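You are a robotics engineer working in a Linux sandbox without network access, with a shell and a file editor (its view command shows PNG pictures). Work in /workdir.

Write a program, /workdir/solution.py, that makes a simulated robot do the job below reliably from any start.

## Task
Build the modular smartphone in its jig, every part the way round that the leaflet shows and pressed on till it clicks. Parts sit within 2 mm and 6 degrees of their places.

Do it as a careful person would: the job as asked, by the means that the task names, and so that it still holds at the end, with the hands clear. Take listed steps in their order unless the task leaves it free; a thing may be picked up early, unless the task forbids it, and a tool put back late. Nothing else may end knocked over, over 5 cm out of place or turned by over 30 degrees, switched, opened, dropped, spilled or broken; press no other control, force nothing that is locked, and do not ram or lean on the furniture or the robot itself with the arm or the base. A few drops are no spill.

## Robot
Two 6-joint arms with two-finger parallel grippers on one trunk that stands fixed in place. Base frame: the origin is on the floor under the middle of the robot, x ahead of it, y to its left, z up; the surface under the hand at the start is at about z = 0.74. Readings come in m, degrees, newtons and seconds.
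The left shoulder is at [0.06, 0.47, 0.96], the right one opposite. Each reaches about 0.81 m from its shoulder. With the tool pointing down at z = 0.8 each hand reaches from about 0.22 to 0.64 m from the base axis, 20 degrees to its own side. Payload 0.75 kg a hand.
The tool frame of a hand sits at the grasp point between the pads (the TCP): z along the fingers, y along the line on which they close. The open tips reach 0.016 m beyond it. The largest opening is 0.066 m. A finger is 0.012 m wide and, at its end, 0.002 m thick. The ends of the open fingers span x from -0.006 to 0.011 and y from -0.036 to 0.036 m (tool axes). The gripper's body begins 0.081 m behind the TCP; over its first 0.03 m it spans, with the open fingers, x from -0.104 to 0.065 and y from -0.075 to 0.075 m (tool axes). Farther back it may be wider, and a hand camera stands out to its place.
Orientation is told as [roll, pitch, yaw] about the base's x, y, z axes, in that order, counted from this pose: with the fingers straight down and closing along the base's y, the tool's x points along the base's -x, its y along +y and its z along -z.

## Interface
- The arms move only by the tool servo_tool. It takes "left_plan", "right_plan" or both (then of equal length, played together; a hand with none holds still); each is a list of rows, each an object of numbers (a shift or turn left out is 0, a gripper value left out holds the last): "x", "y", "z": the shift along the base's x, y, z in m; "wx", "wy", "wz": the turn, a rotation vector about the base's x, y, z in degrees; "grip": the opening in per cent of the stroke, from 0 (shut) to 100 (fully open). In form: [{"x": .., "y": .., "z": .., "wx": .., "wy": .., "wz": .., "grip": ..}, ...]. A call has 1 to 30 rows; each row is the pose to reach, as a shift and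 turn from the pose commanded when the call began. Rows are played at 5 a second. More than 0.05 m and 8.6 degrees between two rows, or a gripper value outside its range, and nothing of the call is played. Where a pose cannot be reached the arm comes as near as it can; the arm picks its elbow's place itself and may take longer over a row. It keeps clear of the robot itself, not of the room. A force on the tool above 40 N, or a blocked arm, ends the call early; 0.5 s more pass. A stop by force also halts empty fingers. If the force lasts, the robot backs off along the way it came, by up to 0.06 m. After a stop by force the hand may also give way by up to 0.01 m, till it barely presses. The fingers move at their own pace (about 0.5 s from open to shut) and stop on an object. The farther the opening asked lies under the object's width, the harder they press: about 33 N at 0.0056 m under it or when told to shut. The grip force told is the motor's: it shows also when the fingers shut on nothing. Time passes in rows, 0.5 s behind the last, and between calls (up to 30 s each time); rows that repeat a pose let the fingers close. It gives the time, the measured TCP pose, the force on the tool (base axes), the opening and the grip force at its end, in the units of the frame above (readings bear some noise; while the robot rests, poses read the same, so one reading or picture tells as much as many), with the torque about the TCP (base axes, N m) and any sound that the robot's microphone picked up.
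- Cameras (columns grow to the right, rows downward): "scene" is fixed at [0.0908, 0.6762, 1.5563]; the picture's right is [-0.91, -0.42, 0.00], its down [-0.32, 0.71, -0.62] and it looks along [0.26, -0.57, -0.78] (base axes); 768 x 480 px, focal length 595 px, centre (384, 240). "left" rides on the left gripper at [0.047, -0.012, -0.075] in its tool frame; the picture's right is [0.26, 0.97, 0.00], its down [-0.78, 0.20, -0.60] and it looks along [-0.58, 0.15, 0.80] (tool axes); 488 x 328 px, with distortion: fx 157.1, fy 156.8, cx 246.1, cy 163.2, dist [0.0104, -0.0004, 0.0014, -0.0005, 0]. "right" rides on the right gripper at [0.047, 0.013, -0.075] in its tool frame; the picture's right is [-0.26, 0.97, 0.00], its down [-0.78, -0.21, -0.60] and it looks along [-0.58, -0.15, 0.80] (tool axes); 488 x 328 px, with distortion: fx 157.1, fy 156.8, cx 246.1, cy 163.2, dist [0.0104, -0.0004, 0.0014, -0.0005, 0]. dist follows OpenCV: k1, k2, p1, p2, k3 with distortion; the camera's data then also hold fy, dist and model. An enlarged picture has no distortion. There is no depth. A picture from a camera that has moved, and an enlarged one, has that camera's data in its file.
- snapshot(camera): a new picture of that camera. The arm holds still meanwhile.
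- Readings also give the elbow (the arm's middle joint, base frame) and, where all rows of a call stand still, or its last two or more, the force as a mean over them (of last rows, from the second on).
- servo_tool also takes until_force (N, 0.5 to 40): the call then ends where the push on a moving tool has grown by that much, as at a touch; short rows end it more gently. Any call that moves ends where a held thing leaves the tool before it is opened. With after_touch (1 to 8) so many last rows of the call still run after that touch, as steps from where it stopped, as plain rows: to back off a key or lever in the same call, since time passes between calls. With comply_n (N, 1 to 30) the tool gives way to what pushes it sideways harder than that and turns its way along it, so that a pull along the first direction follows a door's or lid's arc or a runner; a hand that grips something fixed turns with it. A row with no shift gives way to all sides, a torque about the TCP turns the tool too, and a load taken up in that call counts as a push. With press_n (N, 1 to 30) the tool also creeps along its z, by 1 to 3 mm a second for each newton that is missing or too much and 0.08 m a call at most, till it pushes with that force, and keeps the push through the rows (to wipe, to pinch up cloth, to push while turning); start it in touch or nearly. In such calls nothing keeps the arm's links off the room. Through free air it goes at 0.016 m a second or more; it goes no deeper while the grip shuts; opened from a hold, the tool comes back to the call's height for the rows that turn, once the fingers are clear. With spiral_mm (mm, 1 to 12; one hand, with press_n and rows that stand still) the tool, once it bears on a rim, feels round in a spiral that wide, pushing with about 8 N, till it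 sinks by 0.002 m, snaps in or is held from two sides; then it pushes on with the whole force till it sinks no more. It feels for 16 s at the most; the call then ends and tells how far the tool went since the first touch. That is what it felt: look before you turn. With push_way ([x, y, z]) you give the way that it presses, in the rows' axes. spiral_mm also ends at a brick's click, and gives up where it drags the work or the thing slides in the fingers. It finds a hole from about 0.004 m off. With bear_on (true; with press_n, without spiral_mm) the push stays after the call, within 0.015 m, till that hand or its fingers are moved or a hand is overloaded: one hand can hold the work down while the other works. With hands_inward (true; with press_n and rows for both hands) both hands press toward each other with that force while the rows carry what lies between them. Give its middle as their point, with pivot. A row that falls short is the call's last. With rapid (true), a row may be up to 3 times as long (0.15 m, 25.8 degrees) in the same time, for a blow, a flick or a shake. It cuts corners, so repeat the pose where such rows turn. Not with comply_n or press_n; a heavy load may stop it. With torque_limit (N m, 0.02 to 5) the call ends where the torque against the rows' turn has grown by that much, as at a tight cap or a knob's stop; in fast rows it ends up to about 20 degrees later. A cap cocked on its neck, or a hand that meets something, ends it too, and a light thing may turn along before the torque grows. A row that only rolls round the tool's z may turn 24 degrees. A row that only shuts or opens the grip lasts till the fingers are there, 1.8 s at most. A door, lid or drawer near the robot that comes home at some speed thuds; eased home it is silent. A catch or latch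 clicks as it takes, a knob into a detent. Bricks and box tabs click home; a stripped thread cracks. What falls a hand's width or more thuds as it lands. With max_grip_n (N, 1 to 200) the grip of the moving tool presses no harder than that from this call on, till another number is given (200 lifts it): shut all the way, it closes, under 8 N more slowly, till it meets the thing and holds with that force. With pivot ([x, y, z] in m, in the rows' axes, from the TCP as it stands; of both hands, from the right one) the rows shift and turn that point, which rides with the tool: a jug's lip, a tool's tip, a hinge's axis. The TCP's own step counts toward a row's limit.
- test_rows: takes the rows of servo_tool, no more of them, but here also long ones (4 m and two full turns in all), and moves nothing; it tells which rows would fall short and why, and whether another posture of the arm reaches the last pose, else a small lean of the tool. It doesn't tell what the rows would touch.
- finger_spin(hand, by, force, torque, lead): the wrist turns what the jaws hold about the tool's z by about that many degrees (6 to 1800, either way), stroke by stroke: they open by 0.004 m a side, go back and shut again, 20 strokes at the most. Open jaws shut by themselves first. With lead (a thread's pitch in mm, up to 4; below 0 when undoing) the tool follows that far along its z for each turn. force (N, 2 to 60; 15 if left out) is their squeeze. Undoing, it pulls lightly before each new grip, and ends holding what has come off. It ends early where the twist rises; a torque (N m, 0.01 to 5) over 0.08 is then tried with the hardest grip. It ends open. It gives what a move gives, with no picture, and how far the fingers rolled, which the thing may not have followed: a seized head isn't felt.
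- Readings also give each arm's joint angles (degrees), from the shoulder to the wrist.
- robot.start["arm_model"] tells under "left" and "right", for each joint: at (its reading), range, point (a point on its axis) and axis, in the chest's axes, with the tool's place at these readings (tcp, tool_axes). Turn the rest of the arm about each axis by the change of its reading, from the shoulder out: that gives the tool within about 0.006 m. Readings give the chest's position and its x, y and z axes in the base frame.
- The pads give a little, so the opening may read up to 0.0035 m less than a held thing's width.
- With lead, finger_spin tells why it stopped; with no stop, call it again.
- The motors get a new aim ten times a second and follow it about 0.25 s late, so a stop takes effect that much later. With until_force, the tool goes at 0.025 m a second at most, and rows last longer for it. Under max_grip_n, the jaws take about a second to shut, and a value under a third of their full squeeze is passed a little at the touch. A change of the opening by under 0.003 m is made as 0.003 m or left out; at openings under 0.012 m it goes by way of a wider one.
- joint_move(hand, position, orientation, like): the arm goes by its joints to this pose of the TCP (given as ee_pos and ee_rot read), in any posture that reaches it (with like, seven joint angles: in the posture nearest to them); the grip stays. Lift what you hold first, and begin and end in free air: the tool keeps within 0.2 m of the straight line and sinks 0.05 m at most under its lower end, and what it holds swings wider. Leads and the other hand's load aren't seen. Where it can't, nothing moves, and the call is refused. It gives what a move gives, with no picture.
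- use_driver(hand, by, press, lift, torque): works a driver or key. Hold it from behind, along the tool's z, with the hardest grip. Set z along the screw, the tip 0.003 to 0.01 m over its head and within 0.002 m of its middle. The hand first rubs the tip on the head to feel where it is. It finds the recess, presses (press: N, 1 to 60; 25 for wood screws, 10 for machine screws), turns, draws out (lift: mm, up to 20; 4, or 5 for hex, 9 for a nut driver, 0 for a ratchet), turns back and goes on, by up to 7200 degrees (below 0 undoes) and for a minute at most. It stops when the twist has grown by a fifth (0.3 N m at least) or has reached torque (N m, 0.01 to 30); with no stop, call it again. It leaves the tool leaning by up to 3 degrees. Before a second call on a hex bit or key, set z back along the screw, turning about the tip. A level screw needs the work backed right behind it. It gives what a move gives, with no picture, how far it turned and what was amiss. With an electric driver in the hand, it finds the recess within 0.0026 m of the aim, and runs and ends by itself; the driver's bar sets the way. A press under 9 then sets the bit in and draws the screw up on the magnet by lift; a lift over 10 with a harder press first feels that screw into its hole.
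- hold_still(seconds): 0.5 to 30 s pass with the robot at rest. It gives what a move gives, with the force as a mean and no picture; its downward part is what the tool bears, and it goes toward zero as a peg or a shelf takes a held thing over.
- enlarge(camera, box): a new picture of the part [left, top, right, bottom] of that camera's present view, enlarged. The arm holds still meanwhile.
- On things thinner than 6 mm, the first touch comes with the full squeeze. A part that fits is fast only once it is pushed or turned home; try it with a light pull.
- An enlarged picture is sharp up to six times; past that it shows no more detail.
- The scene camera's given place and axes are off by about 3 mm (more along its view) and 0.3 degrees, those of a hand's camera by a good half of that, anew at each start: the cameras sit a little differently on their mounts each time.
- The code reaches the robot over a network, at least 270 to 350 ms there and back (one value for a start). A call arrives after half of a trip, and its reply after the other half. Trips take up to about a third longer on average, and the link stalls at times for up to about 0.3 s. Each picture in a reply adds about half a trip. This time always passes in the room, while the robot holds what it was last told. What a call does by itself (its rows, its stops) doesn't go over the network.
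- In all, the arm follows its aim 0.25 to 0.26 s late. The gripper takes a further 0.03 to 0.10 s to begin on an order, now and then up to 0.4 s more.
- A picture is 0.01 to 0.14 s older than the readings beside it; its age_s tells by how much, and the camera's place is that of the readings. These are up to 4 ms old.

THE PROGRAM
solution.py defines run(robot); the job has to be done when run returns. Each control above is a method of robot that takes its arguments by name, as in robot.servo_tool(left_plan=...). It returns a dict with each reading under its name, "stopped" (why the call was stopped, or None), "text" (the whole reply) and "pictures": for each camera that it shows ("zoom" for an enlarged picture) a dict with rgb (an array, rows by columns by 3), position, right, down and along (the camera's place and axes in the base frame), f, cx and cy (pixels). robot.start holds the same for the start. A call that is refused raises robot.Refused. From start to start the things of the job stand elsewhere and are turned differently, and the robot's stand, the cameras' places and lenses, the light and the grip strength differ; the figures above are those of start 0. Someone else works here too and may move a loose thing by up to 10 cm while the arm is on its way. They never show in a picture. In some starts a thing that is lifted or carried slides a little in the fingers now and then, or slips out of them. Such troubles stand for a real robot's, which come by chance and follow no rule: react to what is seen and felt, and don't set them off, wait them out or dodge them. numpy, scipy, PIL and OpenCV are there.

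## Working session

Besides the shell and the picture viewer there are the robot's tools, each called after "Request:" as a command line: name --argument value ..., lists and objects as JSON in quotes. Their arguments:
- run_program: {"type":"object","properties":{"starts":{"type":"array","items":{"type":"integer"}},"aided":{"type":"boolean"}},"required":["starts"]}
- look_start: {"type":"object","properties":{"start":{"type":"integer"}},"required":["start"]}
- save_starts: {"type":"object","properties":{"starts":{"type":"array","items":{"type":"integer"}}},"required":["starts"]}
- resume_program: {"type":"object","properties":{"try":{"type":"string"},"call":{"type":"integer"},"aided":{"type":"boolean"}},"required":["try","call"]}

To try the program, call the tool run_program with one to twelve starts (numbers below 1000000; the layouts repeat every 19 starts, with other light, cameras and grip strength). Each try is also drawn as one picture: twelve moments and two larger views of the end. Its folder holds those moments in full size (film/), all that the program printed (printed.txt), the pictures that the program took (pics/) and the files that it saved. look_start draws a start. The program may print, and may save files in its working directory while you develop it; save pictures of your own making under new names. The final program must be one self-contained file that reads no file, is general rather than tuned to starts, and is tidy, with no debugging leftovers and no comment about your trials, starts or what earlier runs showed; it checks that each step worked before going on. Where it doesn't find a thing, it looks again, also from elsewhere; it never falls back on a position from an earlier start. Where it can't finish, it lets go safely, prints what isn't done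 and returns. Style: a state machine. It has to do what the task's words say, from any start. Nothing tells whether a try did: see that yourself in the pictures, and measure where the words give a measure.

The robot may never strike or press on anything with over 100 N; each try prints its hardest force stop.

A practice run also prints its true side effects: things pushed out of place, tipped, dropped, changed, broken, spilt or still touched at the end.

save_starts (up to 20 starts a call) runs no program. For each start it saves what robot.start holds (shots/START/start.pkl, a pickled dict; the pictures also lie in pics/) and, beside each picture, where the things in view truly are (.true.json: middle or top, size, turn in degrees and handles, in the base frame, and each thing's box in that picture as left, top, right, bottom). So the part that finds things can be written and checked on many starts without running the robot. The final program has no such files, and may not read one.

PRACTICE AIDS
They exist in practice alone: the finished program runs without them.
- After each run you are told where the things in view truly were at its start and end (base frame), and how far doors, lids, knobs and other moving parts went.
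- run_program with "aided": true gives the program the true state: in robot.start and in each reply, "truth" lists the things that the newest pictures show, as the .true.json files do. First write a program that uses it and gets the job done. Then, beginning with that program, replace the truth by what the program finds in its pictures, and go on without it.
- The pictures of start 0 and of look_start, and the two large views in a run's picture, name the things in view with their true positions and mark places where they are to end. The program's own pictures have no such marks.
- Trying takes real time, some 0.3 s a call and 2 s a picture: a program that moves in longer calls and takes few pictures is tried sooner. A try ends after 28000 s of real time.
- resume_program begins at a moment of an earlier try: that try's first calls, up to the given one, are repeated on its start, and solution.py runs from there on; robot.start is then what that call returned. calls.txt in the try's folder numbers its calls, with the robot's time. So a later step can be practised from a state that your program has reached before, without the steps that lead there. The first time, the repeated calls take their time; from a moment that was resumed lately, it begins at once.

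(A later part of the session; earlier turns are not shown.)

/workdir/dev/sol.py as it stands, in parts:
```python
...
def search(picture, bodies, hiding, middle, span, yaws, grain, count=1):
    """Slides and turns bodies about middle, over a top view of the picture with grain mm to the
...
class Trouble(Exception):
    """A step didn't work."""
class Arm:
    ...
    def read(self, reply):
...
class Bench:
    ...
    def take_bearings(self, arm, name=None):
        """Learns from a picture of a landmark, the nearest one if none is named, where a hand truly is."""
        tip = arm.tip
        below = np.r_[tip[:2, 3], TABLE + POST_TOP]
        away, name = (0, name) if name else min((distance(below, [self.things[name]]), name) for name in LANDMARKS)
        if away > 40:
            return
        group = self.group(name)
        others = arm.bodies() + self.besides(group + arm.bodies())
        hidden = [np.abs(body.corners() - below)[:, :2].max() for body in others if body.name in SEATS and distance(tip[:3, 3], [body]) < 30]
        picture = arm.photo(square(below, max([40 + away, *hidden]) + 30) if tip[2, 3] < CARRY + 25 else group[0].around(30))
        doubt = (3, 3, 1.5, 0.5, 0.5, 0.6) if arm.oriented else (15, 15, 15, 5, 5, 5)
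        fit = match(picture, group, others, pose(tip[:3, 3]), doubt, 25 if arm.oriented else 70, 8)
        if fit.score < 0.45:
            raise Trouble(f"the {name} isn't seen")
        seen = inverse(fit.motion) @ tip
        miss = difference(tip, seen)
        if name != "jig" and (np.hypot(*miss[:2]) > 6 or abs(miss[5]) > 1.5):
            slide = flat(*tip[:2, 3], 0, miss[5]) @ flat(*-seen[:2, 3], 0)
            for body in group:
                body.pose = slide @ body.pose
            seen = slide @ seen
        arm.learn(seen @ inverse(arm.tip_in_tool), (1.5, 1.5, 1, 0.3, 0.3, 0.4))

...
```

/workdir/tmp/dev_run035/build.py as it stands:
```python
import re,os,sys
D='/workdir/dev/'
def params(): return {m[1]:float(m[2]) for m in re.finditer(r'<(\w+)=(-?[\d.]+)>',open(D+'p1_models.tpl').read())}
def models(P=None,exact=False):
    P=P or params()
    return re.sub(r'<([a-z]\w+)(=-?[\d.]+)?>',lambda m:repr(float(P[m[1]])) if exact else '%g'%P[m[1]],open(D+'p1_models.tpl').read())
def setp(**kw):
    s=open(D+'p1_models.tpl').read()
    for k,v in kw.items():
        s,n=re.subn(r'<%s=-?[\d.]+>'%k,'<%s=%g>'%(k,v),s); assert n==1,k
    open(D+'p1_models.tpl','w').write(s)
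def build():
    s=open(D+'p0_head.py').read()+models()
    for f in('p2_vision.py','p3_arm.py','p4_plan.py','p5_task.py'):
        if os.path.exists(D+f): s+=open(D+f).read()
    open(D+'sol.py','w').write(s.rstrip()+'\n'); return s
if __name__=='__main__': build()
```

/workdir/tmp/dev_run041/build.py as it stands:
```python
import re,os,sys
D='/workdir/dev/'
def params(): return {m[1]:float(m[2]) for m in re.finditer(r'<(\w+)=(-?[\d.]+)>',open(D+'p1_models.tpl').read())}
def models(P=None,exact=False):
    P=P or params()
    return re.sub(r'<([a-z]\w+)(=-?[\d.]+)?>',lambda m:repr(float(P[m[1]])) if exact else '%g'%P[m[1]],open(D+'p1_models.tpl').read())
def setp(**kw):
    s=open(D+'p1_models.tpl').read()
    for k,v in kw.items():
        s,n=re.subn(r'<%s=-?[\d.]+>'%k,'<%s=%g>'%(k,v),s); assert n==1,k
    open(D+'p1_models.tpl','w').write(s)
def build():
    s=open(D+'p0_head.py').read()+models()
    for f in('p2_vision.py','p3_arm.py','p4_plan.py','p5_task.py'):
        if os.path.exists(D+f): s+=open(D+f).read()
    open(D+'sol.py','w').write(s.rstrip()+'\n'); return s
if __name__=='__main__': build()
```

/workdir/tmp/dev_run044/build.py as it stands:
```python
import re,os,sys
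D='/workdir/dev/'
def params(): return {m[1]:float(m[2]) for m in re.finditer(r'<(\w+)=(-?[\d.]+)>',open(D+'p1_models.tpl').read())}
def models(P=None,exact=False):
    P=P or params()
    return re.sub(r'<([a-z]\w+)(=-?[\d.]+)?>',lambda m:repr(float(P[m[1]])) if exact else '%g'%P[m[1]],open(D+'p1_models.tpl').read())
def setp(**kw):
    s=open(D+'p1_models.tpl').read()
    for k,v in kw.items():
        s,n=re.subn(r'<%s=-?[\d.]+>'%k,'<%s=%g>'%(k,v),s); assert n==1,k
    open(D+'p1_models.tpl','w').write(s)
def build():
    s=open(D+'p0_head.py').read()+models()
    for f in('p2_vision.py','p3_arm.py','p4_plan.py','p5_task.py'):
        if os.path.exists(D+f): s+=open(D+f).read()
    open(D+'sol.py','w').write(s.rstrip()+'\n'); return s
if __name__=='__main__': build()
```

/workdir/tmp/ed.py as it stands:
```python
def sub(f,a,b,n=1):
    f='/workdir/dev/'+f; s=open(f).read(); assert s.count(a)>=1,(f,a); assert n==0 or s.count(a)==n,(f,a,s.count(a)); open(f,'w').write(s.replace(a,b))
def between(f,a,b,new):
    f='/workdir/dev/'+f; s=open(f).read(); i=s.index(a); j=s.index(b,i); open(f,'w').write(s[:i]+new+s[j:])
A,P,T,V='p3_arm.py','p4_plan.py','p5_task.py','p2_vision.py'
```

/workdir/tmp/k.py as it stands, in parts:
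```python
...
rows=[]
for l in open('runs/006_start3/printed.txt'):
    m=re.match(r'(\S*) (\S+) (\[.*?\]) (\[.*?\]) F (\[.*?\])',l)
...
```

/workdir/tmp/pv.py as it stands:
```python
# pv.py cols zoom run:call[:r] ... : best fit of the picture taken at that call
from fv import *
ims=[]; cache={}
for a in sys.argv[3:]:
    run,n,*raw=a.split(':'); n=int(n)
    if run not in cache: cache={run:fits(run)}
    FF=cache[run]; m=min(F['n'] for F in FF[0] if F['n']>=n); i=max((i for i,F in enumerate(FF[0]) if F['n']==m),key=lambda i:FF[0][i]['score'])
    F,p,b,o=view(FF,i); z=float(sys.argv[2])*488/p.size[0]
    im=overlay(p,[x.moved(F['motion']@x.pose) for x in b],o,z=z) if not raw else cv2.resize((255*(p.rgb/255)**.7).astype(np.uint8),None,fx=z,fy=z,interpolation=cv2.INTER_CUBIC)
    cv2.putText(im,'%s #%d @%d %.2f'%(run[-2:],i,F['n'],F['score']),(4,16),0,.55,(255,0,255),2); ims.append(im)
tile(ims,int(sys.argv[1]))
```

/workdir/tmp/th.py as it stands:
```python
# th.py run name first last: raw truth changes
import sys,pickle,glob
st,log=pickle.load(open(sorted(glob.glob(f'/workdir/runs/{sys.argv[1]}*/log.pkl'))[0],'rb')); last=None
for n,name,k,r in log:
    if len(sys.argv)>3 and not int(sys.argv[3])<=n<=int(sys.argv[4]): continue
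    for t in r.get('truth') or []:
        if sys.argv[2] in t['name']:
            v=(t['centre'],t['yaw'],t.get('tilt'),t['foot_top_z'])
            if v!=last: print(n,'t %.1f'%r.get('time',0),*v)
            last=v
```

```bash
cd /workdir/tmp; python - <<'E'
from ed import *
sub(T,'''        if fit.score < 0.45:
            raise Trouble(f"the {name} isn't seen")''','''        if fit.score < (0.35 if arm.oriented else 0.45):
            raise Trouble(f"the {name} isn't seen")''')
E
cd ..; grep -n "DROP headph" -A8 runs/044_start54/log.txt | cut -c1-140; python tmp/th.py 044_start54 "purple" 500 800 | tail -2; n=$(grep "DROP headph" -A12 runs/044_start54/log.txt | grep -m1 "headphone module 0" | sed 's/.*@\([0-9]*\) .*/\1/'); cd tmp; python pv.py 4 0.9 044_start54:$n:r 044_start54:$((n+3)):r 044_start54:$((n+6)):r 044_start54:$((n+9)):r
```

```text
1692:DROP headphone module [386.78 -44.03 791.92]
1693-    R grip @610 (1) [386.81 -44.26 792.04] Fz -0.4 open 16.1 r 537
1694-    R grip @611 (1) [386.71 -44.71 791.85] Fz -0.5 open 0.0 r 536
1695-== recover ['headphone module'] @611 t=1485
1696-== find ['headphone module'] @612 t=1486
1697-    R travel @613 (1) [ 0.31 -0.6   2.17 -0.07 -0.22 -0.34] Fz -0.3 open 65.8 r 536
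1698-      fit#1257 @614 right board 0.78 [ 0.65 -0.54 -0.13 -0.13 -0.17  0.08]
1699-      fit#1258 @614 right board 0.78 [ 0.65 -0.54 -0.13 -0.13 -0.17  0.08]
1700-      fit#1259 @615 headphone module 0.32 [-0.33  0.39  0.    0.81  0.88 -3.67]
609 t 1481.2 [0.392, -0.04, 0.793] -111.0 1 [0.79, 0.795]
610 t 1482.9 [0.378, -0.041, 0.748] -51.0 180 [0.745, 0.75]
```

View /workdir/tmp/a.png

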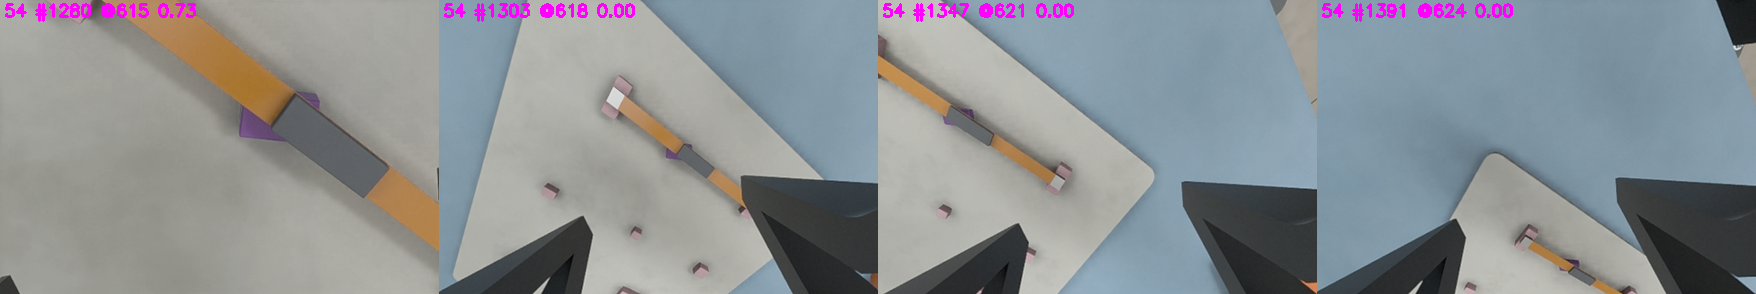

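```bash
cd /workdir; python dev/build.py; cp dev/sol.py solution.py; cp solution.py tmp/solution_run045.py; python - <<'E'
import ast,re
s=open('/workdir/solution.py').read(); t=ast.parse(s)
print(len(s.splitlines()),'lines; longest',max(map(len,s.splitlines())))
print([l for l in s.splitlines() if re.search(r'^\s*(import|from) ',l)])
print([l.strip() for l in s.splitlines() if re.search(r'open\(|pickle|truth|workdir|print\(|\bstart \d|trial|debug|TODO',l)])
names={n.name for n in ast.walk(t) if isinstance(n,(ast.FunctionDef,ast.ClassDef))}|{x.id for n in t.body if isinstance(n,ast.Assign) for g in n.targets for x in ast.walk(g) if isinstance(x,ast.Name)}
print('unused:',[n for n in names if len(re.findall(r'\b'+n+r'\b',s))<2])
E
python -c "import solution" && echo ok
```

```text
1804 lines; longest 153
['import copy', 'import itertools', 'import cv2', 'import numpy as np', 'from scipy.spatial import ConvexHull, QhullError', 'from scipy.spatial.transform import Rotation']
['print(f"looking for the {name}: {trouble}")', 'print(f"{self.to_do[0] if self.to_do else \'parking\'}: {trouble}")', 'print("Not done: " + ", ".join(self.to_do) if self.to_do else "The phone is built.")', 'print(f"{name}: clicked into its seat")']
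unused: ['wrap']
ok
```

Request:
run_program --starts '[69,70,71,72,73,74,75,76,77,78,79,80]'

```text
start 69: the program ran to its end; ended at 1385 s after 699 calls; force stops 0; side effects: none; picture: runs/045_start69/film.png
truly, at the start (base frame, m): slim black battery middle [0.605, -0.091, 0.743], turned 28.0 degrees; green logic board middle [0.408, 0.3, 0.754], turned -114.0 degrees; blue socket board middle [0.283, 0.351, 0.755], turned -114.0 degrees; large silver camera middle [0.341, -0.03, 0.755], turned -77.0 degrees; gold camera middle [0.374, 0.381, 0.755], turned -114.0 degrees; small red camera middle [0.355, -0.089, 0.755], turned -77.0 degrees; grey earpiece middle [0.344, 0.329, 0.754], turned -114.0 degrees; black speaker box middle [0.445, -0.124, 0.755], turned -77.0 degrees; white card reader middle [0.398, 0.436, 0.754], turned -114.0 degrees; purple headphone module middle [0.373, -0.146, 0.755], turned -77.0 degrees; copper vibration module middle [0.438, 0.353, 0.754], turned -114.0 degrees; chip shield middle [0.462, 0.407, 0.754], turned -114.0 degrees; amber flex strip middle [0.293, -0.103, 0.755], turned -77.0 degrees; orange back shell middle [0.287, 0.134, 0.751], turned -95.0 degrees; black lens bezel middle [0.324, 0.442, 0.754], turned -114.0 degrees; smartphone frame middle [0.423, 0.14, 0.757], turned -90.0 degrees
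truly, at the end (base frame, m): green logic board middle [0.413, 0.185, 0.76], turned -91.0 degrees; blue socket board middle [0.423, 0.077, 0.761], turned -90.0 degrees; large silver camera middle [0.445, 0.202, 0.762], turned -90.0 degrees; gold camera middle [0.445, 0.182, 0.761], turned -90.0 degrees; small red camera middle [0.4, 0.206, 0.761], turned -90.0 degrees; grey earpiece middle [0.422, 0.206, 0.761], turned -91.0 degrees; black speaker box middle [0.406, 0.098, 0.761], turned -90.0 degrees; white card reader middle [0.444, 0.098, 0.76], turned -90.0 degrees; purple headphone module middle [0.447, 0.077, 0.761], turned -90.0 degrees; copper vibration module middle [0.399, 0.077, 0.76], turned -90.0 degrees; orange back shell middle [0.423, 0.14, 0.769], turned -90.0 degrees; black lens bezel middle [0.445, 0.192, 0.771], turned -90.0 degrees; module board middle [0.369, -0.085, 0.746], turned -77.0 degrees; smartphone frame middle [0.423, 0.14, 0.757], turned -90.0 degrees; module board middle [0.374, 0.381, 0.746], turned -114.0 degrees
battery: clicked into its seat
logic board: clicked into its seat
silver camera: clicked into its seat
gold camera: clicked into its seat
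earpiece: clicked into its seat
red camera: clicked into its seat
chip shield: clicked into its seat
vibration module: clicked into its seat
headphone module: clicked into its seat
socket board: clicked into its seat
card reader: clicked into its seat
speaker: clicked into its seat
flex strip: clicked into its seat
back shell: clicked into its seat
lens bezel: clicked into its seat
The phone is built.

start 70: the program ran to its end; ended at 1443 s after 660 calls; force stops 0; side effects: none; picture: runs/045_start70/film.png
truly, at the start (base frame, m): slim black battery middle [0.277, -0.368, 0.743], turned 93.0 degrees; green logic board middle [0.475, 0.271, 0.754], turned -83.0 degrees; blue socket board middle [0.341, 0.251, 0.755], turned -83.0 degrees; large silver camera middle [0.357, -0.127, 0.755], turned -87.0 degrees; gold camera middle [0.403, 0.323, 0.755], turned -83.0 degrees; small red camera middle [0.359, -0.187, 0.755], turned -87.0 degrees; grey earpiece middle [0.405, 0.263, 0.754], turned -83.0 degrees; black speaker box middle [0.442, -0.238, 0.755], turned -87.0 degrees; white card reader middle [0.396, 0.382, 0.754], turned -83.0 degrees; purple headphone module middle [0.367, -0.247, 0.755], turned -87.0 degrees; copper vibration module middle [0.473, 0.331, 0.754], turned -83.0 degrees; chip shield middle [0.466, 0.391, 0.754], turned -83.0 degrees; amber flex strip middle [0.296, -0.19, 0.755], turned -87.0 degrees; orange back shell middle [0.267, 0.033, 0.751], turned -103.0 degrees; black lens bezel middle [0.329, 0.349, 0.754], turned -83.0 degrees; smartphone frame middle [0.423, 0.04, 0.757], turned -90.0 degrees
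truly, at the end (base frame, m): green logic board middle [0.413, 0.085, 0.76], turned -90.0 degrees; blue socket board middle [0.423, -0.023, 0.761], turned -90.0 degrees; large silver camera middle [0.445, 0.102, 0.762], turned -90.0 degrees; gold camera middle [0.445, 0.082, 0.761], turned -90.0 degrees; small red camera middle [0.4, 0.106, 0.761], turned -90.0 degrees; grey earpiece middle [0.422, 0.106, 0.761], turned -90.0 degrees; black speaker box middle [0.406, -0.002, 0.761], turned -90.0 degrees; white card reader middle [0.444, -0.002, 0.76], turned -90.0 degrees; purple headphone module middle [0.447, -0.023, 0.761], turned -90.0 degrees; copper vibration module middle [0.399, -0.023, 0.76], turned -89.0 degrees; chip shield middle [0.406, 0.085, 0.763], turned -90.0 degrees; amber flex strip middle [0.427, 0.03, 0.764], turned -90.0 degrees; orange back shell middle [0.423, 0.04, 0.769], turned -90.0 degrees; black lens bezel middle [0.445, 0.092, 0.771], turned -90.0 degrees; module board middle [0.374, -0.186, 0.746], turned -87.0 degrees; smartphone frame middle [0.423, 0.04, 0.757], turned -90.0 degrees
battery: stopped in row 11 (right hand): the held thing left the tool; the commanded pose is now the measured one
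battery: clicked into its seat
logic board: clicked into its seat
silver camera: clicked into its seat
gold camera: clicked into its seat
earpiece: clicked into its seat
red camera: clicked into its seat
chip shield: clicked into its seat
vibration module: clicked into its seat
headphone module: clicked into its seat
socket board: clicked into its seat
card reader: clicked into its seat
speaker: clicked into its seat
flex strip: clicked into its seat
back shell: clicked into its seat
lens bezel: clicked into its seat
The phone is built.

start 71: the program ran to its end; ended at 1591 s after 738 calls; force stops 0; side effects: none; picture: runs/045_start71/film.png
truly, at the start (base frame, m): slim black battery middle [0.5, -0.155, 0.753], turned 58.0 degrees; green logic board middle [0.517, 0.243, 0.754], turned -102.0 degrees; blue socket board middle [0.384, 0.266, 0.755], turned -102.0 degrees; large silver camera middle [0.384, -0.125, 0.755], turned -83.0 degrees; gold camera middle [0.466, 0.314, 0.755], turned -102.0 degrees; small red camera middle [0.391, -0.185, 0.755], turned -83.0 degrees; grey earpiece middle [0.449, 0.257, 0.754], turned -102.0 degrees; black speaker box middle [0.477, -0.23, 0.755], turned -83.0 degrees; white card reader middle [0.478, 0.373, 0.754], turned -102.0 degrees; purple headphone module middle [0.403, -0.244, 0.755], turned -83.0 degrees; copper vibration module middle [0.534, 0.3, 0.754], turned -102.0 degrees; chip shield middle [0.547, 0.359, 0.754], turned -102.0 degrees; amber flex strip middle [0.328, -0.192, 0.755], turned -83.0 degrees; orange back shell middle [0.346, 0.061, 0.751], turned -99.0 degrees; black lens bezel middle [0.404, 0.363, 0.754], turned -102.0 degrees; smartphone frame middle [0.473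, 0.09, 0.757], turned -90.0 degrees
truly, at the end (base frame, m): slim black battery middle [0.473, 0.09, 0.761], turned -90.0 degrees; green logic board middle [0.463, 0.135, 0.76], turned -90.0 degrees; blue socket board middle [0.473, 0.027, 0.761], turned -91.0 degrees; large silver camera middle [0.495, 0.152, 0.762], turned -90.0 degrees; small red camera middle [0.45, 0.156, 0.761], turned -90.0 degrees; black speaker box middle [0.456, 0.048, 0.761], turned -90.0 degrees; purple headphone module middle [0.497, 0.027, 0.761], turned -90.0 degrees; amber flex strip middle [0.477, 0.08, 0.764], turned -90.0 degrees; orange back shell middle [0.473, 0.09, 0.769], turned -90.0 degrees; black lens bezel middle [0.495, 0.142, 0.771], turned -90.0 degrees; module board middle [0.406, -0.183, 0.746], turned -83.0 degrees; smartphone frame middle [0.473, 0.09, 0.757], turned -90.0 degrees; module board middle [0.466, 0.314, 0.746], turned -102.0 degrees
battery: clicked into its seat
logic board: clicked into its seat
silver camera: clicked into its seat
gold camera: clicked into its seat
earpiece: clicked into its seat
red camera: clicked into its seat
chip shield: clicked into its seat
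vibration module: clicked into its seat
headphone module: clicked into its seat
socket board: clicked into its seat
card reader: clicked into its seat
speaker: clicked into its seat
flex strip: clicked into its seat
back shell: clicked into its seat
lens bezel: clicked into its seat
The phone is built.

start 72: the program ran to its end; ended at 1313 s after 614 calls; force stops 0; side effects: none; picture: runs/045_start72/film.png
truly, at the start (base frame, m): slim black battery middle [0.409, -0.233, 0.745], turned 116.0 degrees; green logic board middle [0.382, 0.306, 0.754], turned -88.0 degrees; blue socket board middle [0.247, 0.296, 0.755], turned -88.0 degrees; large silver camera middle [0.332, -0.049, 0.755], turned -83.0 degrees; gold camera middle [0.314, 0.363, 0.755], turned -88.0 degrees; small red camera middle [0.339, -0.108, 0.755], turned -83.0 degrees; grey earpiece middle [0.312, 0.303, 0.754], turned -88.0 degrees; black speaker box middle [0.425, -0.154, 0.755], turned -83.0 degrees; white card reader middle [0.312, 0.423, 0.754], turned -88.0 degrees; purple headphone module middle [0.351, -0.167, 0.755], turned -83.0 degrees; copper vibration module middle [0.384, 0.366, 0.754], turned -88.0 degrees; chip shield middle [0.382, 0.426, 0.754], turned -88.0 degrees; amber flex strip middle [0.276, -0.116, 0.755], turned -83.0 degrees; orange back shell middle [0.235, 0.11, 0.751], turned -110.0 degrees; black lens bezel middle [0.243, 0.395, 0.754], turned -88.0 degrees; smartphone frame middle [0.373, 0.14, 0.757], turned -90.0 degrees
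truly, at the end (base frame, m): slim black battery middle [0.373, 0.14, 0.761], turned -90.0 degrees; green logic board middle [0.363, 0.185, 0.76], turned -90.0 degrees; blue socket board middle [0.373, 0.077, 0.761], turned -90.0 degrees; large silver camera middle [0.395, 0.202, 0.762], turned -91.0 degrees; gold camera middle [0.395, 0.182, 0.761], turned -89.0 degrees; small red camera middle [0.35, 0.206, 0.761], turned -91.0 degrees; grey earpiece middle [0.372, 0.207, 0.761], turned -89.0 degrees; black speaker box middle [0.356, 0.098, 0.761], turned -90.0 degrees; white card reader middle [0.393, 0.098, 0.76], turned -91.0 degrees; purple headphone module middle [0.397, 0.078, 0.761], turned -90.0 degrees; copper vibration module middle [0.349, 0.077, 0.76], turned -90.0 degrees; chip shield middle [0.356, 0.185, 0.763], turned -90.0 degrees; orange back shell middle [0.373, 0.14, 0.769], turned -90.0 degrees; black lens bezel middle [0.395, 0.192, 0.771], turned -90.0 degrees; smartphone frame middle [0.373, 0.14, 0.757], turned -90.0 degrees; module board middle [0.354, -0.107, 0.746], turned -83.0 degrees
battery: stopped in row 8 (right hand): the held thing left the tool; the commanded pose is now the measured one
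battery: clicked into its seat
logic board: clicked into its seat
silver camera: clicked into its seat
gold camera: clicked into its seat
earpiece: clicked into its seat
red camera: clicked into its seat
chip shield: clicked into its seat
vibration module: clicked into its seat
headphone module: clicked into its seat
socket board: clicked into its seat
card reader: clicked into its seat
speaker: clicked into its seat
flex strip: clicked into its seat
back shell: clicked into its seat
lens bezel: clicked into its seat
The phone is built.

start 73: the program ran to its end; ended at 1508 s after 703 calls; force stops 0; side effects: none; picture: runs/045_start73/film.png
truly, at the start (base frame, m): slim black battery middle [0.581, -0.128, 0.746], turned -115.0 degrees; green logic board middle [0.525, 0.427, 0.754], turned -77.0 degrees; blue socket board middle [0.395, 0.392, 0.755], turned -77.0 degrees; large silver camera middle [0.425, 0.038, 0.755], turned -80.0 degrees; gold camera middle [0.448, 0.47, 0.755], turned -77.0 degrees; small red camera middle [0.436, -0.021, 0.755], turned -80.0 degrees; grey earpiece middle [0.457, 0.411, 0.754], turned -77.0 degrees; black speaker box middle [0.524, -0.061, 0.755], turned -80.0 degrees; white card reader middle [0.435, 0.529, 0.754], turned -77.0 degrees; purple headphone module middle [0.451, -0.079, 0.755], turned -80.0 degrees; copper vibration module middle [0.517, 0.486, 0.754], turned -77.0 degrees; chip shield middle [0.503, 0.545, 0.754], turned -77.0 degrees; amber flex strip middle [0.374, -0.032, 0.755], turned -80.0 degrees; orange back shell middle [0.311, 0.228, 0.751], turned -103.0 degrees; black lens bezel middle [0.372, 0.489, 0.754], turned -77.0 degrees; smartphone frame middle [0.473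, 0.24, 0.757], turned -90.0 degrees
truly, at the end (base frame, m): slim black battery middle [0.473, 0.24, 0.761], turned -90.0 degrees; green logic board middle [0.463, 0.285, 0.76], turned -91.0 degrees; blue socket board middle [0.473, 0.177, 0.761], turned -90.0 degrees; large silver camera middle [0.495, 0.302, 0.762], turned -91.0 degrees; gold camera middle [0.495, 0.282, 0.761], turned -90.0 degrees; grey earpiece middle [0.472, 0.306, 0.761], turned -90.0 degrees; black speaker box middle [0.456, 0.198, 0.761], turned -90.0 degrees; white card reader middle [0.494, 0.198, 0.76], turned -90.0 degrees; copper vibration module middle [0.449, 0.177, 0.76], turned -91.0 degrees; chip shield middle [0.456, 0.285, 0.763], turned -90.0 degrees; orange back shell middle [0.473, 0.24, 0.769], turned -90.0 degrees; black lens bezel middle [0.495, 0.292, 0.771], turned -90.0 degrees; module board middle [0.451, -0.018, 0.746], turned -80.0 degrees; smartphone frame middle [0.473, 0.24, 0.757], turned -90.0 degrees; small blue plug middle [0.318, -0.42, 0.744], turned 0.0 degrees
battery: clicked into its seat
logic board: clicked into its seat
silver camera: clicked into its seat
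gold camera: clicked into its seat
earpiece: clicked into its seat
red camera: clicked into its seat
chip shield: clicked into its seat
vibration module: clicked into its seat
headphone module: clicked into its seat
socket board: clicked into its seat
card reader: clicked into its seat
speaker: clicked into its seat
flex strip: clicked into its seat
back shell: clicked into its seat
lens bezel: clicked into its seat
The phone is built.

start 74: the program ran to its end; ended at 1473 s after 685 calls; force stops 0; side effects: none; picture: runs/045_start74/film.png
truly, at the start (base frame, m): slim black battery middle [0.468, -0.167, 0.755], turned 68.0 degrees; green logic board middle [0.486, 0.293, 0.754], turned -79.0 degrees; blue socket board middle [0.355, 0.263, 0.755], turned -79.0 degrees; large silver camera middle [0.37, -0.125, 0.755], turned -93.0 degrees; gold camera middle [0.411, 0.34, 0.755], turned -79.0 degrees; small red camera middle [0.367, -0.185, 0.755], turned -93.0 degrees; grey earpiece middle [0.418, 0.28, 0.754], turned -79.0 degrees; black speaker box middle [0.444, -0.244, 0.755], turned -93.0 degrees; white card reader middle [0.4, 0.399, 0.754], turned -79.0 degrees; purple headphone module middle [0.369, -0.245, 0.755], turned -93.0 degrees; copper vibration module middle [0.48, 0.353, 0.754], turned -79.0 degrees; chip shield middle [0.468, 0.412, 0.754], turned -79.0 degrees; amber flex strip middle [0.304, -0.182, 0.755], turned -93.0 degrees; orange back shell middle [0.266, 0.056, 0.751], turned 106.0 degrees; black lens bezel middle [0.336, 0.361, 0.754], turned -79.0 degrees; smartphone frame middle [0.423, 0.09, 0.757], turned -90.0 degrees
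truly, at the end (base frame, m): slim black battery middle [0.423, 0.09, 0.761], turned -90.0 degrees; green logic board middle [0.413, 0.135, 0.76], turned -90.0 degrees; blue socket board middle [0.423, 0.027, 0.761], turned -90.0 degrees; large silver camera middle [0.445, 0.152, 0.762], turned -90.0 degrees; gold camera middle [0.445, 0.132, 0.761], turned -90.0 degrees; small red camera middle [0.4, 0.156, 0.761], turned -91.0 degrees; grey earpiece middle [0.422, 0.156, 0.761], turned -91.0 degrees; black speaker box middle [0.406, 0.048, 0.761], turned -89.0 degrees; white card reader middle [0.444, 0.048, 0.76], turned -90.0 degrees; purple headphone module middle [0.447, 0.027, 0.761], turned -91.0 degrees; chip shield middle [0.406, 0.135, 0.763], turned -89.0 degrees; amber flex strip middle [0.427, 0.08, 0.764], turned -90.0 degrees; orange back shell middle [0.423, 0.09, 0.769], turned -90.0 degrees; black lens bezel middle [0.445, 0.142, 0.771], turned -90.0 degrees; smartphone frame middle [0.423, 0.09, 0.757], turned -90.0 degrees; module board middle [0.382, -0.186, 0.746], turned -93.0 degrees
battery: clicked into its seat
logic board: clicked into its seat
silver camera: clicked into its seat
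gold camera: clicked into its seat
earpiece: clicked into its seat
red camera: clicked into its seat
chip shield: clicked into its seat
vibration module: clicked into its seat
headphone module: clicked into its seat
socket board: clicked into its seat
card reader: clicked into its seat
speaker: clicked into its seat
flex strip: clicked into its seat
back shell: clicked into its seat
lens bezel: clicked into its seat
The phone is built.

start 75: the program ran to its end; ended at 1271 s after 625 calls; force stops 0; side effects: none; picture: runs/045_start75/film.png
truly, at the start (base frame, m): slim black battery middle [0.551, -0.051, 0.743], turned -120.0 degrees; green logic board middle [0.381, 0.415, 0.754], turned -89.0 degrees; blue socket board middle [0.246, 0.407, 0.755], turned -89.0 degrees; large silver camera middle [0.313, 0.058, 0.755], turned -85.0 degrees; gold camera middle [0.314, 0.473, 0.755], turned -89.0 degrees; small red camera middle [0.318, -0.002, 0.755], turned -85.0 degrees; grey earpiece middle [0.311, 0.413, 0.754], turned -89.0 degrees; black speaker box middle [0.402, -0.05, 0.755], turned -85.0 degrees; white card reader middle [0.313, 0.533, 0.754], turned -89.0 degrees; purple headphone module middle [0.328, -0.061, 0.755], turned -85.0 degrees; copper vibration module middle [0.384, 0.475, 0.754], turned -89.0 degrees; chip shield middle [0.383, 0.535, 0.754], turned -89.0 degrees; amber flex strip middle [0.255, -0.007, 0.755], turned -85.0 degrees; orange back shell middle [0.224, 0.236, 0.751], turned 76.0 degrees; black lens bezel middle [0.243, 0.506, 0.754], turned -89.0 degrees; module board middle [0.333, -0.001, 0.746], turned -85.0 degrees
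truly, at the end (base frame, m): slim black battery middle [0.373, 0.24, 0.761], turned -90.0 degrees; green logic board middle [0.363, 0.285, 0.76], turned -90.0 degrees; blue socket board middle [0.373, 0.177, 0.761], turned -90.0 degrees; large silver camera middle [0.395, 0.302, 0.762], turned -89.0 degrees; gold camera middle [0.395, 0.282, 0.761], turned -89.0 degrees; small red camera middle [0.35, 0.306, 0.761], turned -92.0 degrees; grey earpiece middle [0.372, 0.307, 0.761], turned -91.0 degrees; black speaker box middle [0.356, 0.198, 0.761], turned -90.0 degrees; white card reader middle [0.393, 0.198, 0.76], turned -90.0 degrees; purple headphone module middle [0.397, 0.178, 0.761], turned -90.0 degrees; copper vibration module middle [0.349, 0.177, 0.76], turned -90.0 degrees; chip shield middle [0.356, 0.285, 0.763], turned -90.0 degrees; orange back shell middle [0.373, 0.24, 0.769], turned -90.0 degrees; black lens bezel middle [0.395, 0.292, 0.771], turned -91.0 degrees; module board middle [0.333, -0.001, 0.746], turned -85.0 degrees; smartphone frame middle [0.373, 0.24, 0.757], turned -90.0 degrees
battery: clicked into its seat
logic board: clicked into its seat
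silver camera: clicked into its seat
gold camera: clicked into its seat
earpiece: clicked into its seat
red camera: clicked into its seat
chip shield: clicked into its seat
vibration module: clicked into its seat
headphone module: clicked into its seat
socket board: clicked into its seat
card reader: clicked into its seat
speaker: clicked into its seat
flex strip: clicked into its seat
back shell: the part isn't seen in the fingers
back shell: clicked into its seat
lens bezel: clicked into its seat
The phone is built.

start 76: the program ran to its end; ended at 1542 s after 718 calls; force stops 0; side effects: none; picture: runs/045_start76/film.png
truly, at the start (base frame, m): slim black battery middle [0.421, -0.032, 0.751], turned -166.0 degrees; green logic board middle [0.512, 0.367, 0.754], turned -81.0 degrees; blue socket board middle [0.38, 0.341, 0.755], turned -81.0 degrees; large silver camera middle [0.364, -0.055, 0.755], turned -92.0 degrees; gold camera middle [0.438, 0.416, 0.755], turned -81.0 degrees; small red camera middle [0.362, -0.115, 0.755], turned -92.0 degrees; grey earpiece middle [0.443, 0.356, 0.754], turned -81.0 degrees; black speaker box middle [0.441, -0.172, 0.755], turned -92.0 degrees; white card reader middle [0.429, 0.475, 0.754], turned -81.0 degrees; purple headphone module middle [0.366, -0.175, 0.755], turned -92.0 degrees; copper vibration module middle [0.508, 0.427, 0.754], turned -81.0 degrees; chip shield middle [0.498, 0.486, 0.754], turned -81.0 degrees; amber flex strip middle [0.299, -0.113, 0.755], turned -92.0 degrees; orange back shell middle [0.344, 0.163, 0.751], turned -102.0 degrees; black lens bezel middle [0.364, 0.439, 0.754], turned -81.0 degrees; smartphone frame middle [0.473, 0.14, 0.757],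 turned -90.0 degrees
truly, at the end (base frame, m): slim black battery middle [0.473, 0.14, 0.761], turned -90.0 degrees; blue socket board middle [0.473, 0.077, 0.761], turned -90.0 degrees; large silver camera middle [0.495, 0.202, 0.762], turned -89.0 degrees; small red camera middle [0.45, 0.206, 0.761], turned -90.0 degrees; black speaker box middle [0.456, 0.098, 0.761], turned -90.0 degrees; white card reader middle [0.494, 0.098, 0.76], turned -90.0 degrees; purple headphone module middle [0.497, 0.077, 0.761], turned -90.0 degrees; amber flex strip middle [0.477, 0.13, 0.764], turned -90.0 degrees; orange back shell middle [0.473, 0.14, 0.769], turned -90.0 degrees; black lens bezel middle [0.495, 0.192, 0.771], turned -90.0 degrees; module board middle [0.377, -0.115, 0.746], turned -92.0 degrees; smartphone frame middle [0.473, 0.14, 0.757], turned -90.0 degrees
battery: stopped in row 26 (left hand): the held thing left the tool; the commanded pose is now the measured one
battery: clicked into its seat
logic board: clicked into its seat
silver camera: clicked into its seat
gold camera: clicked into its seat
earpiece: clicked into its seat
red camera: clicked into its seat
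chip shield: clicked into its seat
vibration module: clicked into its seat
headphone module: clicked into its seat
socket board: clicked into its seat
card reader: clicked into its seat
speaker: clicked into its seat
flex strip: clicked into its seat
back shell: clicked into its seat
lens bezel: clicked into its seat
The phone is built.

start 77: the program ran to its end; ended at 1245 s after 599 calls; force stops 0; side effects: none; picture: runs/045_start77/film.png
truly, at the start (base frame, m): slim black battery middle [0.397, -0.167, 0.743], turned 169.0 degrees; green logic board middle [0.534, 0.481, 0.754], turned -71.0 degrees; blue socket board middle [0.408, 0.433, 0.755], turned -71.0 degrees; large silver camera middle [0.357, 0.071, 0.755], turned -88.0 degrees; gold camera middle [0.454, 0.517, 0.755], turned -71.0 degrees; grey earpiece middle [0.468, 0.458, 0.754], turned -71.0 degrees; black speaker box middle [0.44, -0.042, 0.755], turned -88.0 degrees; white card reader middle [0.434, 0.574, 0.754], turned -71.0 degrees; purple headphone module middle [0.366, -0.049, 0.755], turned -88.0 degrees; copper vibration module middle [0.52, 0.539, 0.754], turned -71.0 degrees; chip shield middle [0.501, 0.596, 0.754], turned -71.0 degrees; amber flex strip middle [0.296, 0.009, 0.755], turned -88.0 degrees; orange back shell middle [0.322, 0.262, 0.751], turned -83.0 degrees; black lens bezel middle [0.376, 0.528, 0.754], turned -71.0 degrees; module board middle [0.374, 0.011, 0.746], turned -88.0 degrees; smartphone frame middle [0.473, 0.24, 0.757], turned -90.0 degrees
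truly, at the end (base frame, m): green logic board middle [0.463, 0.285, 0.76], turned -90.0 degrees; blue socket board middle [0.473, 0.177, 0.761], turned -90.0 degrees; gold camera middle [0.495, 0.282, 0.761], turned -90.0 degrees; grey earpiece middle [0.472, 0.306, 0.761], turned -91.0 degrees; black speaker box middle [0.456, 0.198, 0.761], turned -90.0 degrees; white card reader middle [0.494, 0.198, 0.76], turned -90.0 degrees; copper vibration module middle [0.449, 0.177, 0.76], turned -91.0 degrees; chip shield middle [0.456, 0.285, 0.763], turned -90.0 degrees; orange back shell middle [0.473, 0.24, 0.769], turned -90.0 degrees; black lens bezel middle [0.495, 0.292, 0.771], turned -90.0 degrees; module board middle [0.374, 0.011, 0.746], turned -88.0 degrees; smartphone frame middle [0.473, 0.24, 0.757], turned -90.0 degrees; small blue plug middle [0.318, -0.42, 0.744], turned 0.0 degrees
battery: clicked into its seat
logic board: clicked into its seat
silver camera: clicked into its seat
gold camera: clicked into its seat
earpiece: clicked into its seat
red camera: clicked into its seat
chip shield: clicked into its seat
vibration module: clicked into its seat
headphone module: clicked into its seat
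socket board: clicked into its seat
card reader: clicked into its seat
speaker: clicked into its seat
flex strip: clicked into its seat
back shell: clicked into its seat
lens bezel: clicked into its seat
The phone is built.

start 78: the program ran to its end; ended at 1486 s after 690 calls; force stops 0; side effects: none; picture: runs/045_start78/film.png
truly, at the start (base frame, m): slim black battery middle [0.403, 0.024, 0.751], turned -23.0 degrees; green logic board middle [0.354, 0.432, 0.754], turned -115.0 degrees; blue socket board middle [0.229, 0.484, 0.755], turned -115.0 degrees; large silver camera middle [0.275, 0.058, 0.755], turned -83.0 degrees; gold camera middle [0.32, 0.514, 0.755], turned -115.0 degrees; small red camera middle [0.282, -0.002, 0.755], turned -83.0 degrees; grey earpiece middle [0.29, 0.461, 0.754], turned -115.0 degrees; black speaker box middle [0.369, -0.046, 0.755], turned -83.0 degrees; white card reader middle [0.345, 0.568, 0.754], turned -115.0 degrees; purple headphone module middle [0.295, -0.061, 0.755], turned -83.0 degrees; copper vibration module middle [0.384, 0.484, 0.754], turned -115.0 degrees; chip shield middle [0.409, 0.539, 0.754], turned -115.0 degrees; amber flex strip middle [0.22, -0.01, 0.755], turned -83.0 degrees; orange back shell middle [0.237, 0.221, 0.751], turned 112.0 degrees; black lens bezel middle [0.271, 0.575, 0.754], turned -115.0 degrees; module board middle [0.297, 0.0, 0.746], turned -83.0 degrees
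truly, at the end (base frame, m): slim black battery middle [0.373, 0.24, 0.761], turned -90.0 degrees; green logic board middle [0.363, 0.285, 0.76], turned -90.0 degrees; blue socket board middle [0.373, 0.177, 0.761], turned -90.0 degrees; gold camera middle [0.395, 0.282, 0.761], turned -90.0 degrees; grey earpiece middle [0.372, 0.306, 0.761], turned -90.0 degrees; black speaker box middle [0.356, 0.198, 0.761], turned -90.0 degrees; white card reader middle [0.394, 0.198, 0.76], turned -89.0 degrees; copper vibration module middle [0.349, 0.177, 0.76], turned -90.0 degrees; chip shield middle [0.356, 0.285, 0.763], turned -90.0 degrees; orange back shell middle [0.373, 0.24, 0.769], turned -90.0 degrees; black lens bezel middle [0.395, 0.292, 0.771], turned -90.0 degrees; module board middle [0.297, 0.0, 0.746], turned -83.0 degrees; smartphone frame middle [0.373, 0.24, 0.757], turned -90.0 degrees; large yellow plug middle [0.268, -0.42, 0.744], turned 0.0 degrees; small red plug middle [0.318, -0.42, 0.744], turned 0.0 degrees; small blue plug middle [0.218, -0.42, 0.744], turned 0.0 degrees
battery: stopped in row 13 (left hand): the held thing left the tool; the commanded pose is now the measured one
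battery: stopped in row 19 (left hand): the held thing left the tool; the commanded pose is now the measured one
battery: clicked into its seat
logic board: clicked into its seat
silver camera: clicked into its seat
gold camera: clicked into its seat
earpiece: clicked into its seat
red camera: clicked into its seat
chip shield: clicked into its seat
vibration module: clicked into its seat
headphone module: clicked into its seat
socket board: clicked into its seat
card reader: stopped in row 19 (left hand): the held thing left the tool; the commanded pose is now the measured one
card reader: clicked into its seat
speaker: clicked into its seat
flex strip: clicked into its seat
back shell: clicked into its seat
lens bezel: clicked into its seat
The phone is built.

start 79: the program ran to its end; ended at 1530 s after 749 calls; force stops 0; side effects: none; picture: runs/045_start79/film.png
truly, at the start (base frame, m): slim black battery middle [0.3, -0.275, 0.743], turned -71.0 degrees; green logic board middle [0.445, 0.375, 0.754], turned -75.0 degrees; blue socket board middle [0.316, 0.336, 0.755], turned -75.0 degrees; large silver camera middle [0.319, -0.009, 0.755], turned -86.0 degrees; gold camera middle [0.366, 0.416, 0.755], turned -75.0 degrees; grey earpiece middle [0.377, 0.357, 0.754], turned -75.0 degrees; black speaker box middle [0.407, -0.118, 0.755], turned -86.0 degrees; white card reader middle [0.351, 0.474, 0.754], turned -75.0 degrees; purple headphone module middle [0.333, -0.129, 0.755], turned -86.0 degrees; copper vibration module middle [0.434, 0.434, 0.754], turned -75.0 degrees; chip shield middle [0.419, 0.492, 0.754], turned -75.0 degrees; amber flex strip middle [0.261, -0.074, 0.755], turned -86.0 degrees; orange back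 shell middle [0.3, 0.146, 0.751], turned -73.0 degrees; black lens bezel middle [0.29, 0.432, 0.754], turned -75.0 degrees; smartphone frame middle [0.423, 0.14, 0.757], turned -90.0 degrees; module board middle [0.338, -0.068, 0.746], turned -86.0 degrees
truly, at the end (base frame, m): green logic board middle [0.413, 0.185, 0.76], turned -90.0 degrees; blue socket board middle [0.423, 0.077, 0.761], turned -90.0 degrees; gold camera middle [0.445, 0.182, 0.761], turned -90.0 degrees; grey earpiece middle [0.422, 0.206, 0.761], turned -90.0 degrees; black speaker box middle [0.406, 0.098, 0.761], turned -90.0 degrees; white card reader middle [0.443, 0.098, 0.76], turned -90.0 degrees; copper vibration module middle [0.399, 0.077, 0.76], turned -90.0 degrees; chip shield middle [0.406, 0.185, 0.763], turned -91.0 degrees; orange back shell middle [0.423, 0.14, 0.769], turned -90.0 degrees; black lens bezel middle [0.445, 0.192, 0.771], turned -90.0 degrees; module board middle [0.338, -0.068, 0.746], turned -86.0 degrees; smartphone frame middle [0.423, 0.14, 0.757], turned -90.0 degrees
battery: stopped in row 9 (right hand): the held thing left the tool; the commanded pose is now the measured one
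battery: clicked into its seat
logic board: clicked into its seat
silver camera: clicked into its seat
gold camera: clicked into its seat
earpiece: clicked into its seat
red camera: clicked into its seat
chip shield: stopped in row 5 (left hand): the held thing left the tool; the commanded pose is now the measured one
chip shield: clicked into its seat
vibration module: clicked into its seat
headphone module: clicked into its seat
socket board: clicked into its seat
card reader: clicked into its seat
speaker: clicked into its seat
flex strip: clicked into its seat
back shell: clicked into its seat
lens bezel: clicked into its seat
The phone is built.

start 80: the program ran to its end; ended at 1497 s after 709 calls; force stops 0; side effects: none; picture: runs/045_start80/film.png
truly, at the start (base frame, m): slim black battery middle [0.578, 0.306, 0.743], turned -172.0 degrees; green logic board middle [0.484, 0.423, 0.754], turned -72.0 degrees; blue socket board middle [0.357, 0.377, 0.755], turned -72.0 degrees; large silver camera middle [0.451, 0.0, 0.755], turned -92.0 degrees; gold camera middle [0.404, 0.46, 0.755], turned -72.0 degrees; small red camera middle [0.449, -0.06, 0.755], turned -92.0 degrees; grey earpiece middle [0.418, 0.401, 0.754], turned -72.0 degrees; black speaker box middle [0.527, -0.118, 0.755], turned -92.0 degrees; white card reader middle [0.386, 0.517, 0.754], turned -72.0 degrees; purple headphone module middle [0.452, -0.12, 0.755], turned -92.0 degrees; copper vibration module middle [0.471, 0.481, 0.754], turned -72.0 degrees; chip shield middle [0.452, 0.538, 0.754], turned -72.0 degrees; amber flex strip middle [0.386, -0.058, 0.755], turned -92.0 degrees; orange back shell middle [0.327, 0.182, 0.751], turned -112.0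 degrees; black lens bezel middle [0.327, 0.472, 0.754], turned -72.0 degrees; module board middle [0.464, -0.061, 0.746], turned -92.0 degrees
truly, at the end (base frame, m): slim black battery middle [0.473, 0.19, 0.761], turned -90.0 degrees; green logic board middle [0.463, 0.235, 0.76], turned -90.0 degrees; blue socket board middle [0.473, 0.127, 0.761], turned -90.0 degrees; large silver camera middle [0.495, 0.252, 0.762], turned -90.0 degrees; gold camera middle [0.495, 0.232, 0.761], turned -90.0 degrees; small red camera middle [0.45, 0.256, 0.761], turned -90.0 degrees; grey earpiece middle [0.472, 0.256, 0.761], turned -92.0 degrees; white card reader middle [0.494, 0.148, 0.76], turned -90.0 degrees; copper vibration module middle [0.449, 0.127, 0.76], turned -90.0 degrees; chip shield middle [0.456, 0.235, 0.763], turned -90.0 degrees; orange back shell middle [0.473, 0.19, 0.769], turned -90.0 degrees; black lens bezel middle [0.495, 0.242, 0.771], turned -90.0 degrees; smartphone frame middle [0.473, 0.19, 0.757], turned -90.0 degrees; module board middle [0.464, -0.061, 0.746], turned -92.0 degrees
battery: clicked into its seat
logic board: clicked into its seat
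silver camera: clicked into its seat
gold camera: clicked into its seat
earpiece: clicked into its seat
red camera: clicked into its seat
chip shield: clicked into its seat
vibration module: clicked into its seat
headphone module: clicked into its seat
socket board: clicked into its seat
card reader: clicked into its seat
speaker: clicked into its seat
flex strip: stopped in row 10 (left hand): the held thing left the tool; the commanded pose is now the measured one
flex strip: clicked into its seat
back shell: clicked into its seat
lens bezel: clicked into its seat
The phone is built.
```

```bash
cd /workdir; for r in runs/03[2-8]_* runs/04[145]_*; do grep -H "held thing left" $r/printed.txt 2>/dev/null | sed 's/runs\///; s/\/printed.txt//; s/: stopped in row / r/; s/ hand).*//; s/(//'; done | tr '\n' ';' | fold -w 3000; echo; cat tmp/sl.py | head -20
```

```text
032_start29:battery r9 left;032_start32:speaker r4 right;032_start40:battery r14 left;032_start40:logic board r6 left;032_start46:headphone module r5 right;033_start13:vibration module r4 left;034_start44:logic board r9 left;035_start57:socket board r17 left;035_start58:socket board r8 left;035_start59:card reader r9 left;035_start67:battery r14 right;035_start68:logic board r4 left;035_start68:chip shield r11 left;036_start22:battery r8 right;036_start4:battery r10 left;036_start4:card reader r6 left;036_start44:battery r16 left;036_start44:earpiece r16 left;037_start22:lens bezel r5 left;037_start53:card reader r9 left;038_start21:logic board r13 left;038_start27:flex strip r9 right;038_start52:socket board r2 left;038_start54:battery r10 left;038_start54:battery r14 left;041_start26:vibration module r7 right;041_start26:card reader r4 right;041_start38:battery r5 left;041_start38:speaker r17 right;041_start51:battery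 r19 right;041_start51:battery r6 left;044_start51:lens bezel r5 left;044_start53:battery r12 left;045_start70:battery r11 right;045_start72:battery r8 right;045_start76:battery r26 left;045_start78:battery r13 left;045_start78:battery r19 left;045_start78:card reader r19 left;045_start79:battery r9 right;045_start79:chip shield r5 left;045_start80:flex strip r10 left;
import sys,pickle,glob,numpy as np
np.set_printoptions(precision=1,suppress=True,linewidth=200)
for d in sorted(sum([glob.glob(f'runs/{a}*/log.pkl') for a in sys.argv[1:]],[])):
    st,log=pickle.load(open(d,'rb'))
    for i,(n,name,k,r) in enumerate(log):
        if r.get('stopped') and 'left the tool' in r['stopped']:
            side='left' if 'left_plan' in k else 'right'
            prev=[x for x in log[:i] if x[1]=='servo_tool'][-1][3]
            print(d,n,'t %.1f->%.1f'%(prev['time'],r['time']),r['stopped'][:32],'rows',len(k[side+'_plan']),1000*np.array(prev[side+'_ee_pos']),'->',1000*np.array(r[side+'_ee_pos']),'w',prev[side+'_grip_width'],r[side+'_grip_width'],'F',prev[side+'_grasp_force'],r[side+'_grasp_force'],[l for l in r['text'].split('\n') if l.startswith('heard')])
```

```bash
cd /workdir; python tmp/sl.py 032 036 038 041 044 | sed 's/runs\///; s/\/log.pkl//; s/stopped in //; s/ hand).*rows/ of/' | cut -c1-170; for r in 041_start51 044_start51 036_start22 037_start22 036_start53 037_start53 044_start53; do echo $r $(grep -c "held thing" runs/$r/printed.txt); done
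```

```text
032_start29 60 t 151.8->154.3 row 9 (left of 12 [397.8  53.8 772.1] -> [397.9  54.2 788.9] w 0.055 0.0499 F 25.4 0.1 []
032_start32 590 t 1227.9->1229.7 row 4 (right of 10 [406.5   2.7 787.1] -> [407.4   5.  796.2] w 0.0268 0.0221 F 32.4 0.0 []
032_start40 32 t 104.4->108.3 row 14 (left of 14 [405.2  17.5 765.5] -> [404.5  18.2 788.3] w 0.0549 0.0502 F 32.2 0.1 []
032_start40 92 t 234.9->238.2 row 6 (left of 14 [353.5 426.1 788.8] -> [355. 370. 807.] w 0.039 0.0338 F 31.9 0.0 []
032_start46 463 t 1041.5->1043.9 row 5 (right of 9 [534.8 -13.  776.8] -> [535.4 -13.  789. ] w 0.0218 0.0176 F 19.0 0.0 []
036_start22 44 t 125.9->129.4 row 8 (right of 25 [ 314.7 -240.1  787.2] -> [ 301.5 -145.4  810.6] w 0.0548 0.0502 F 30.9 0.1 []
036_start4 55 t 145.8->149.0 row 10 (left of 11 [530.4 231.  774.2] -> [533.3 229.5 792.2] w 0.055 0.0488 F 20.0 0.1 []
036_start4 706 t 1523.8->1527.2 row 6 (left of 23 [410.1 438.8 786.7] -> [421.1 392.  810.5] w 0.0189 0.0152 F 22.9 0.1 []
036_start44 99 t 299.0->302.8 row 16 (left of 17 [257.7 -87.  763.5] -> [257.  -86.4 790.7] w 0.0548 0.0502 F 29.8 0.1 []
036_start44 335 t 805.7->810.7 row 16 (left of 24 [428.7  57.5 798.5] -> [424.1  92.1 813.8] w 0.0073 0.0023 F 14.8 0.1 []
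038_start21 87 t 221.0->224.9 row 13 (left of 15 [353.  427.2 787.3] -> [358.5 281.2 798.7] w 0.039 0.0343 F 23.2 0.1 []
038_start27 906 t 2147.0->2149.6 row 9 (right of 30 [ 366.8 -124.9  796.3] -> [ 367.5 -126.2  797.6] w 0.0022 0.0 F 32.9 24.1 []
038_start52 616 t 1487.5->1488.9 row 2 (left of 3 [404.  142.2 762.7] -> [404.1 140.8 763.2] w 0.029 0.008 F 0.1 0.0 []
038_start54 55 t 164.0->168.1 row 10 (left of 23 [290.   -3.7 785.2] -> [361.3  86.9 812.8] w 0.055 0.0504 F 32.0 0.1 []
038_start54 67 t 188.6->192.6 row 14 (left of 15 [342.4  57.8 761. ] -> [343.   56.8 787.4] w 0.055 0.0504 F 31.7 0.1 []
041_start26 661 t 1544.6->1547.0 row 7 (right of 9 [446.7 -21.3 776.7] -> [447.1 -21.5 787.4] w 0.0189 0.0143 F 19.6 0.1 []
041_start26 956 t 2217.2->2219.3 row 4 (right of 9 [492.4  -2.7 776.7] -> [491.9  -2.9 784.3] w 0.0248 0.0237 F 3.0 0.0 []
041_start38 80 t 217.2->218.7 row 5 (left of 16 [292.   43.6 758.1] -> [291.   43.2 764.7] w 0.0549 0.0502 F 29.1 0.0 []
041_start38 803 t 1806.3->1811.5 row 17 (right of 21 [ 445.  -170.3  788.2] -> [281.6  45.2 805.8] w 0.0169 0.0116 F 29.7 0.0 []
041_start51 61 t 183.6->189.4 row 19 (right of 26 [ 281.6 -328.2  787.9] -> [280.3 -31.7 808.4] w 0.0549 0.0502 F 28.2 0.0 []
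041_start51 80 t 245.4->248.5 row 6 (left of 30 [282.6 -51.7 781.4] -> [282.4 -50.8 809.6] w 0.0549 0.0496 F 28.6 0.0 []
044_start51 928 t 2092.9->2094.5 row 5 (left of 6 [449.5  93.2 787.8] -> [449.7  95.4 794.9] w 0.0389 0.0338 F 28.5 0.1 []
044_start53 105 t 317.3->320.7 row 12 (left of 24 [383.3  58.9 818.3] -> [372.8 100.1 816. ] w 0.0549 0.0504 F 32.1 0.1 []
041_start51 2
044_start51 1
036_start22 1
037_start22 1
036_start53 0
037_start53 1
044_start53 1
```

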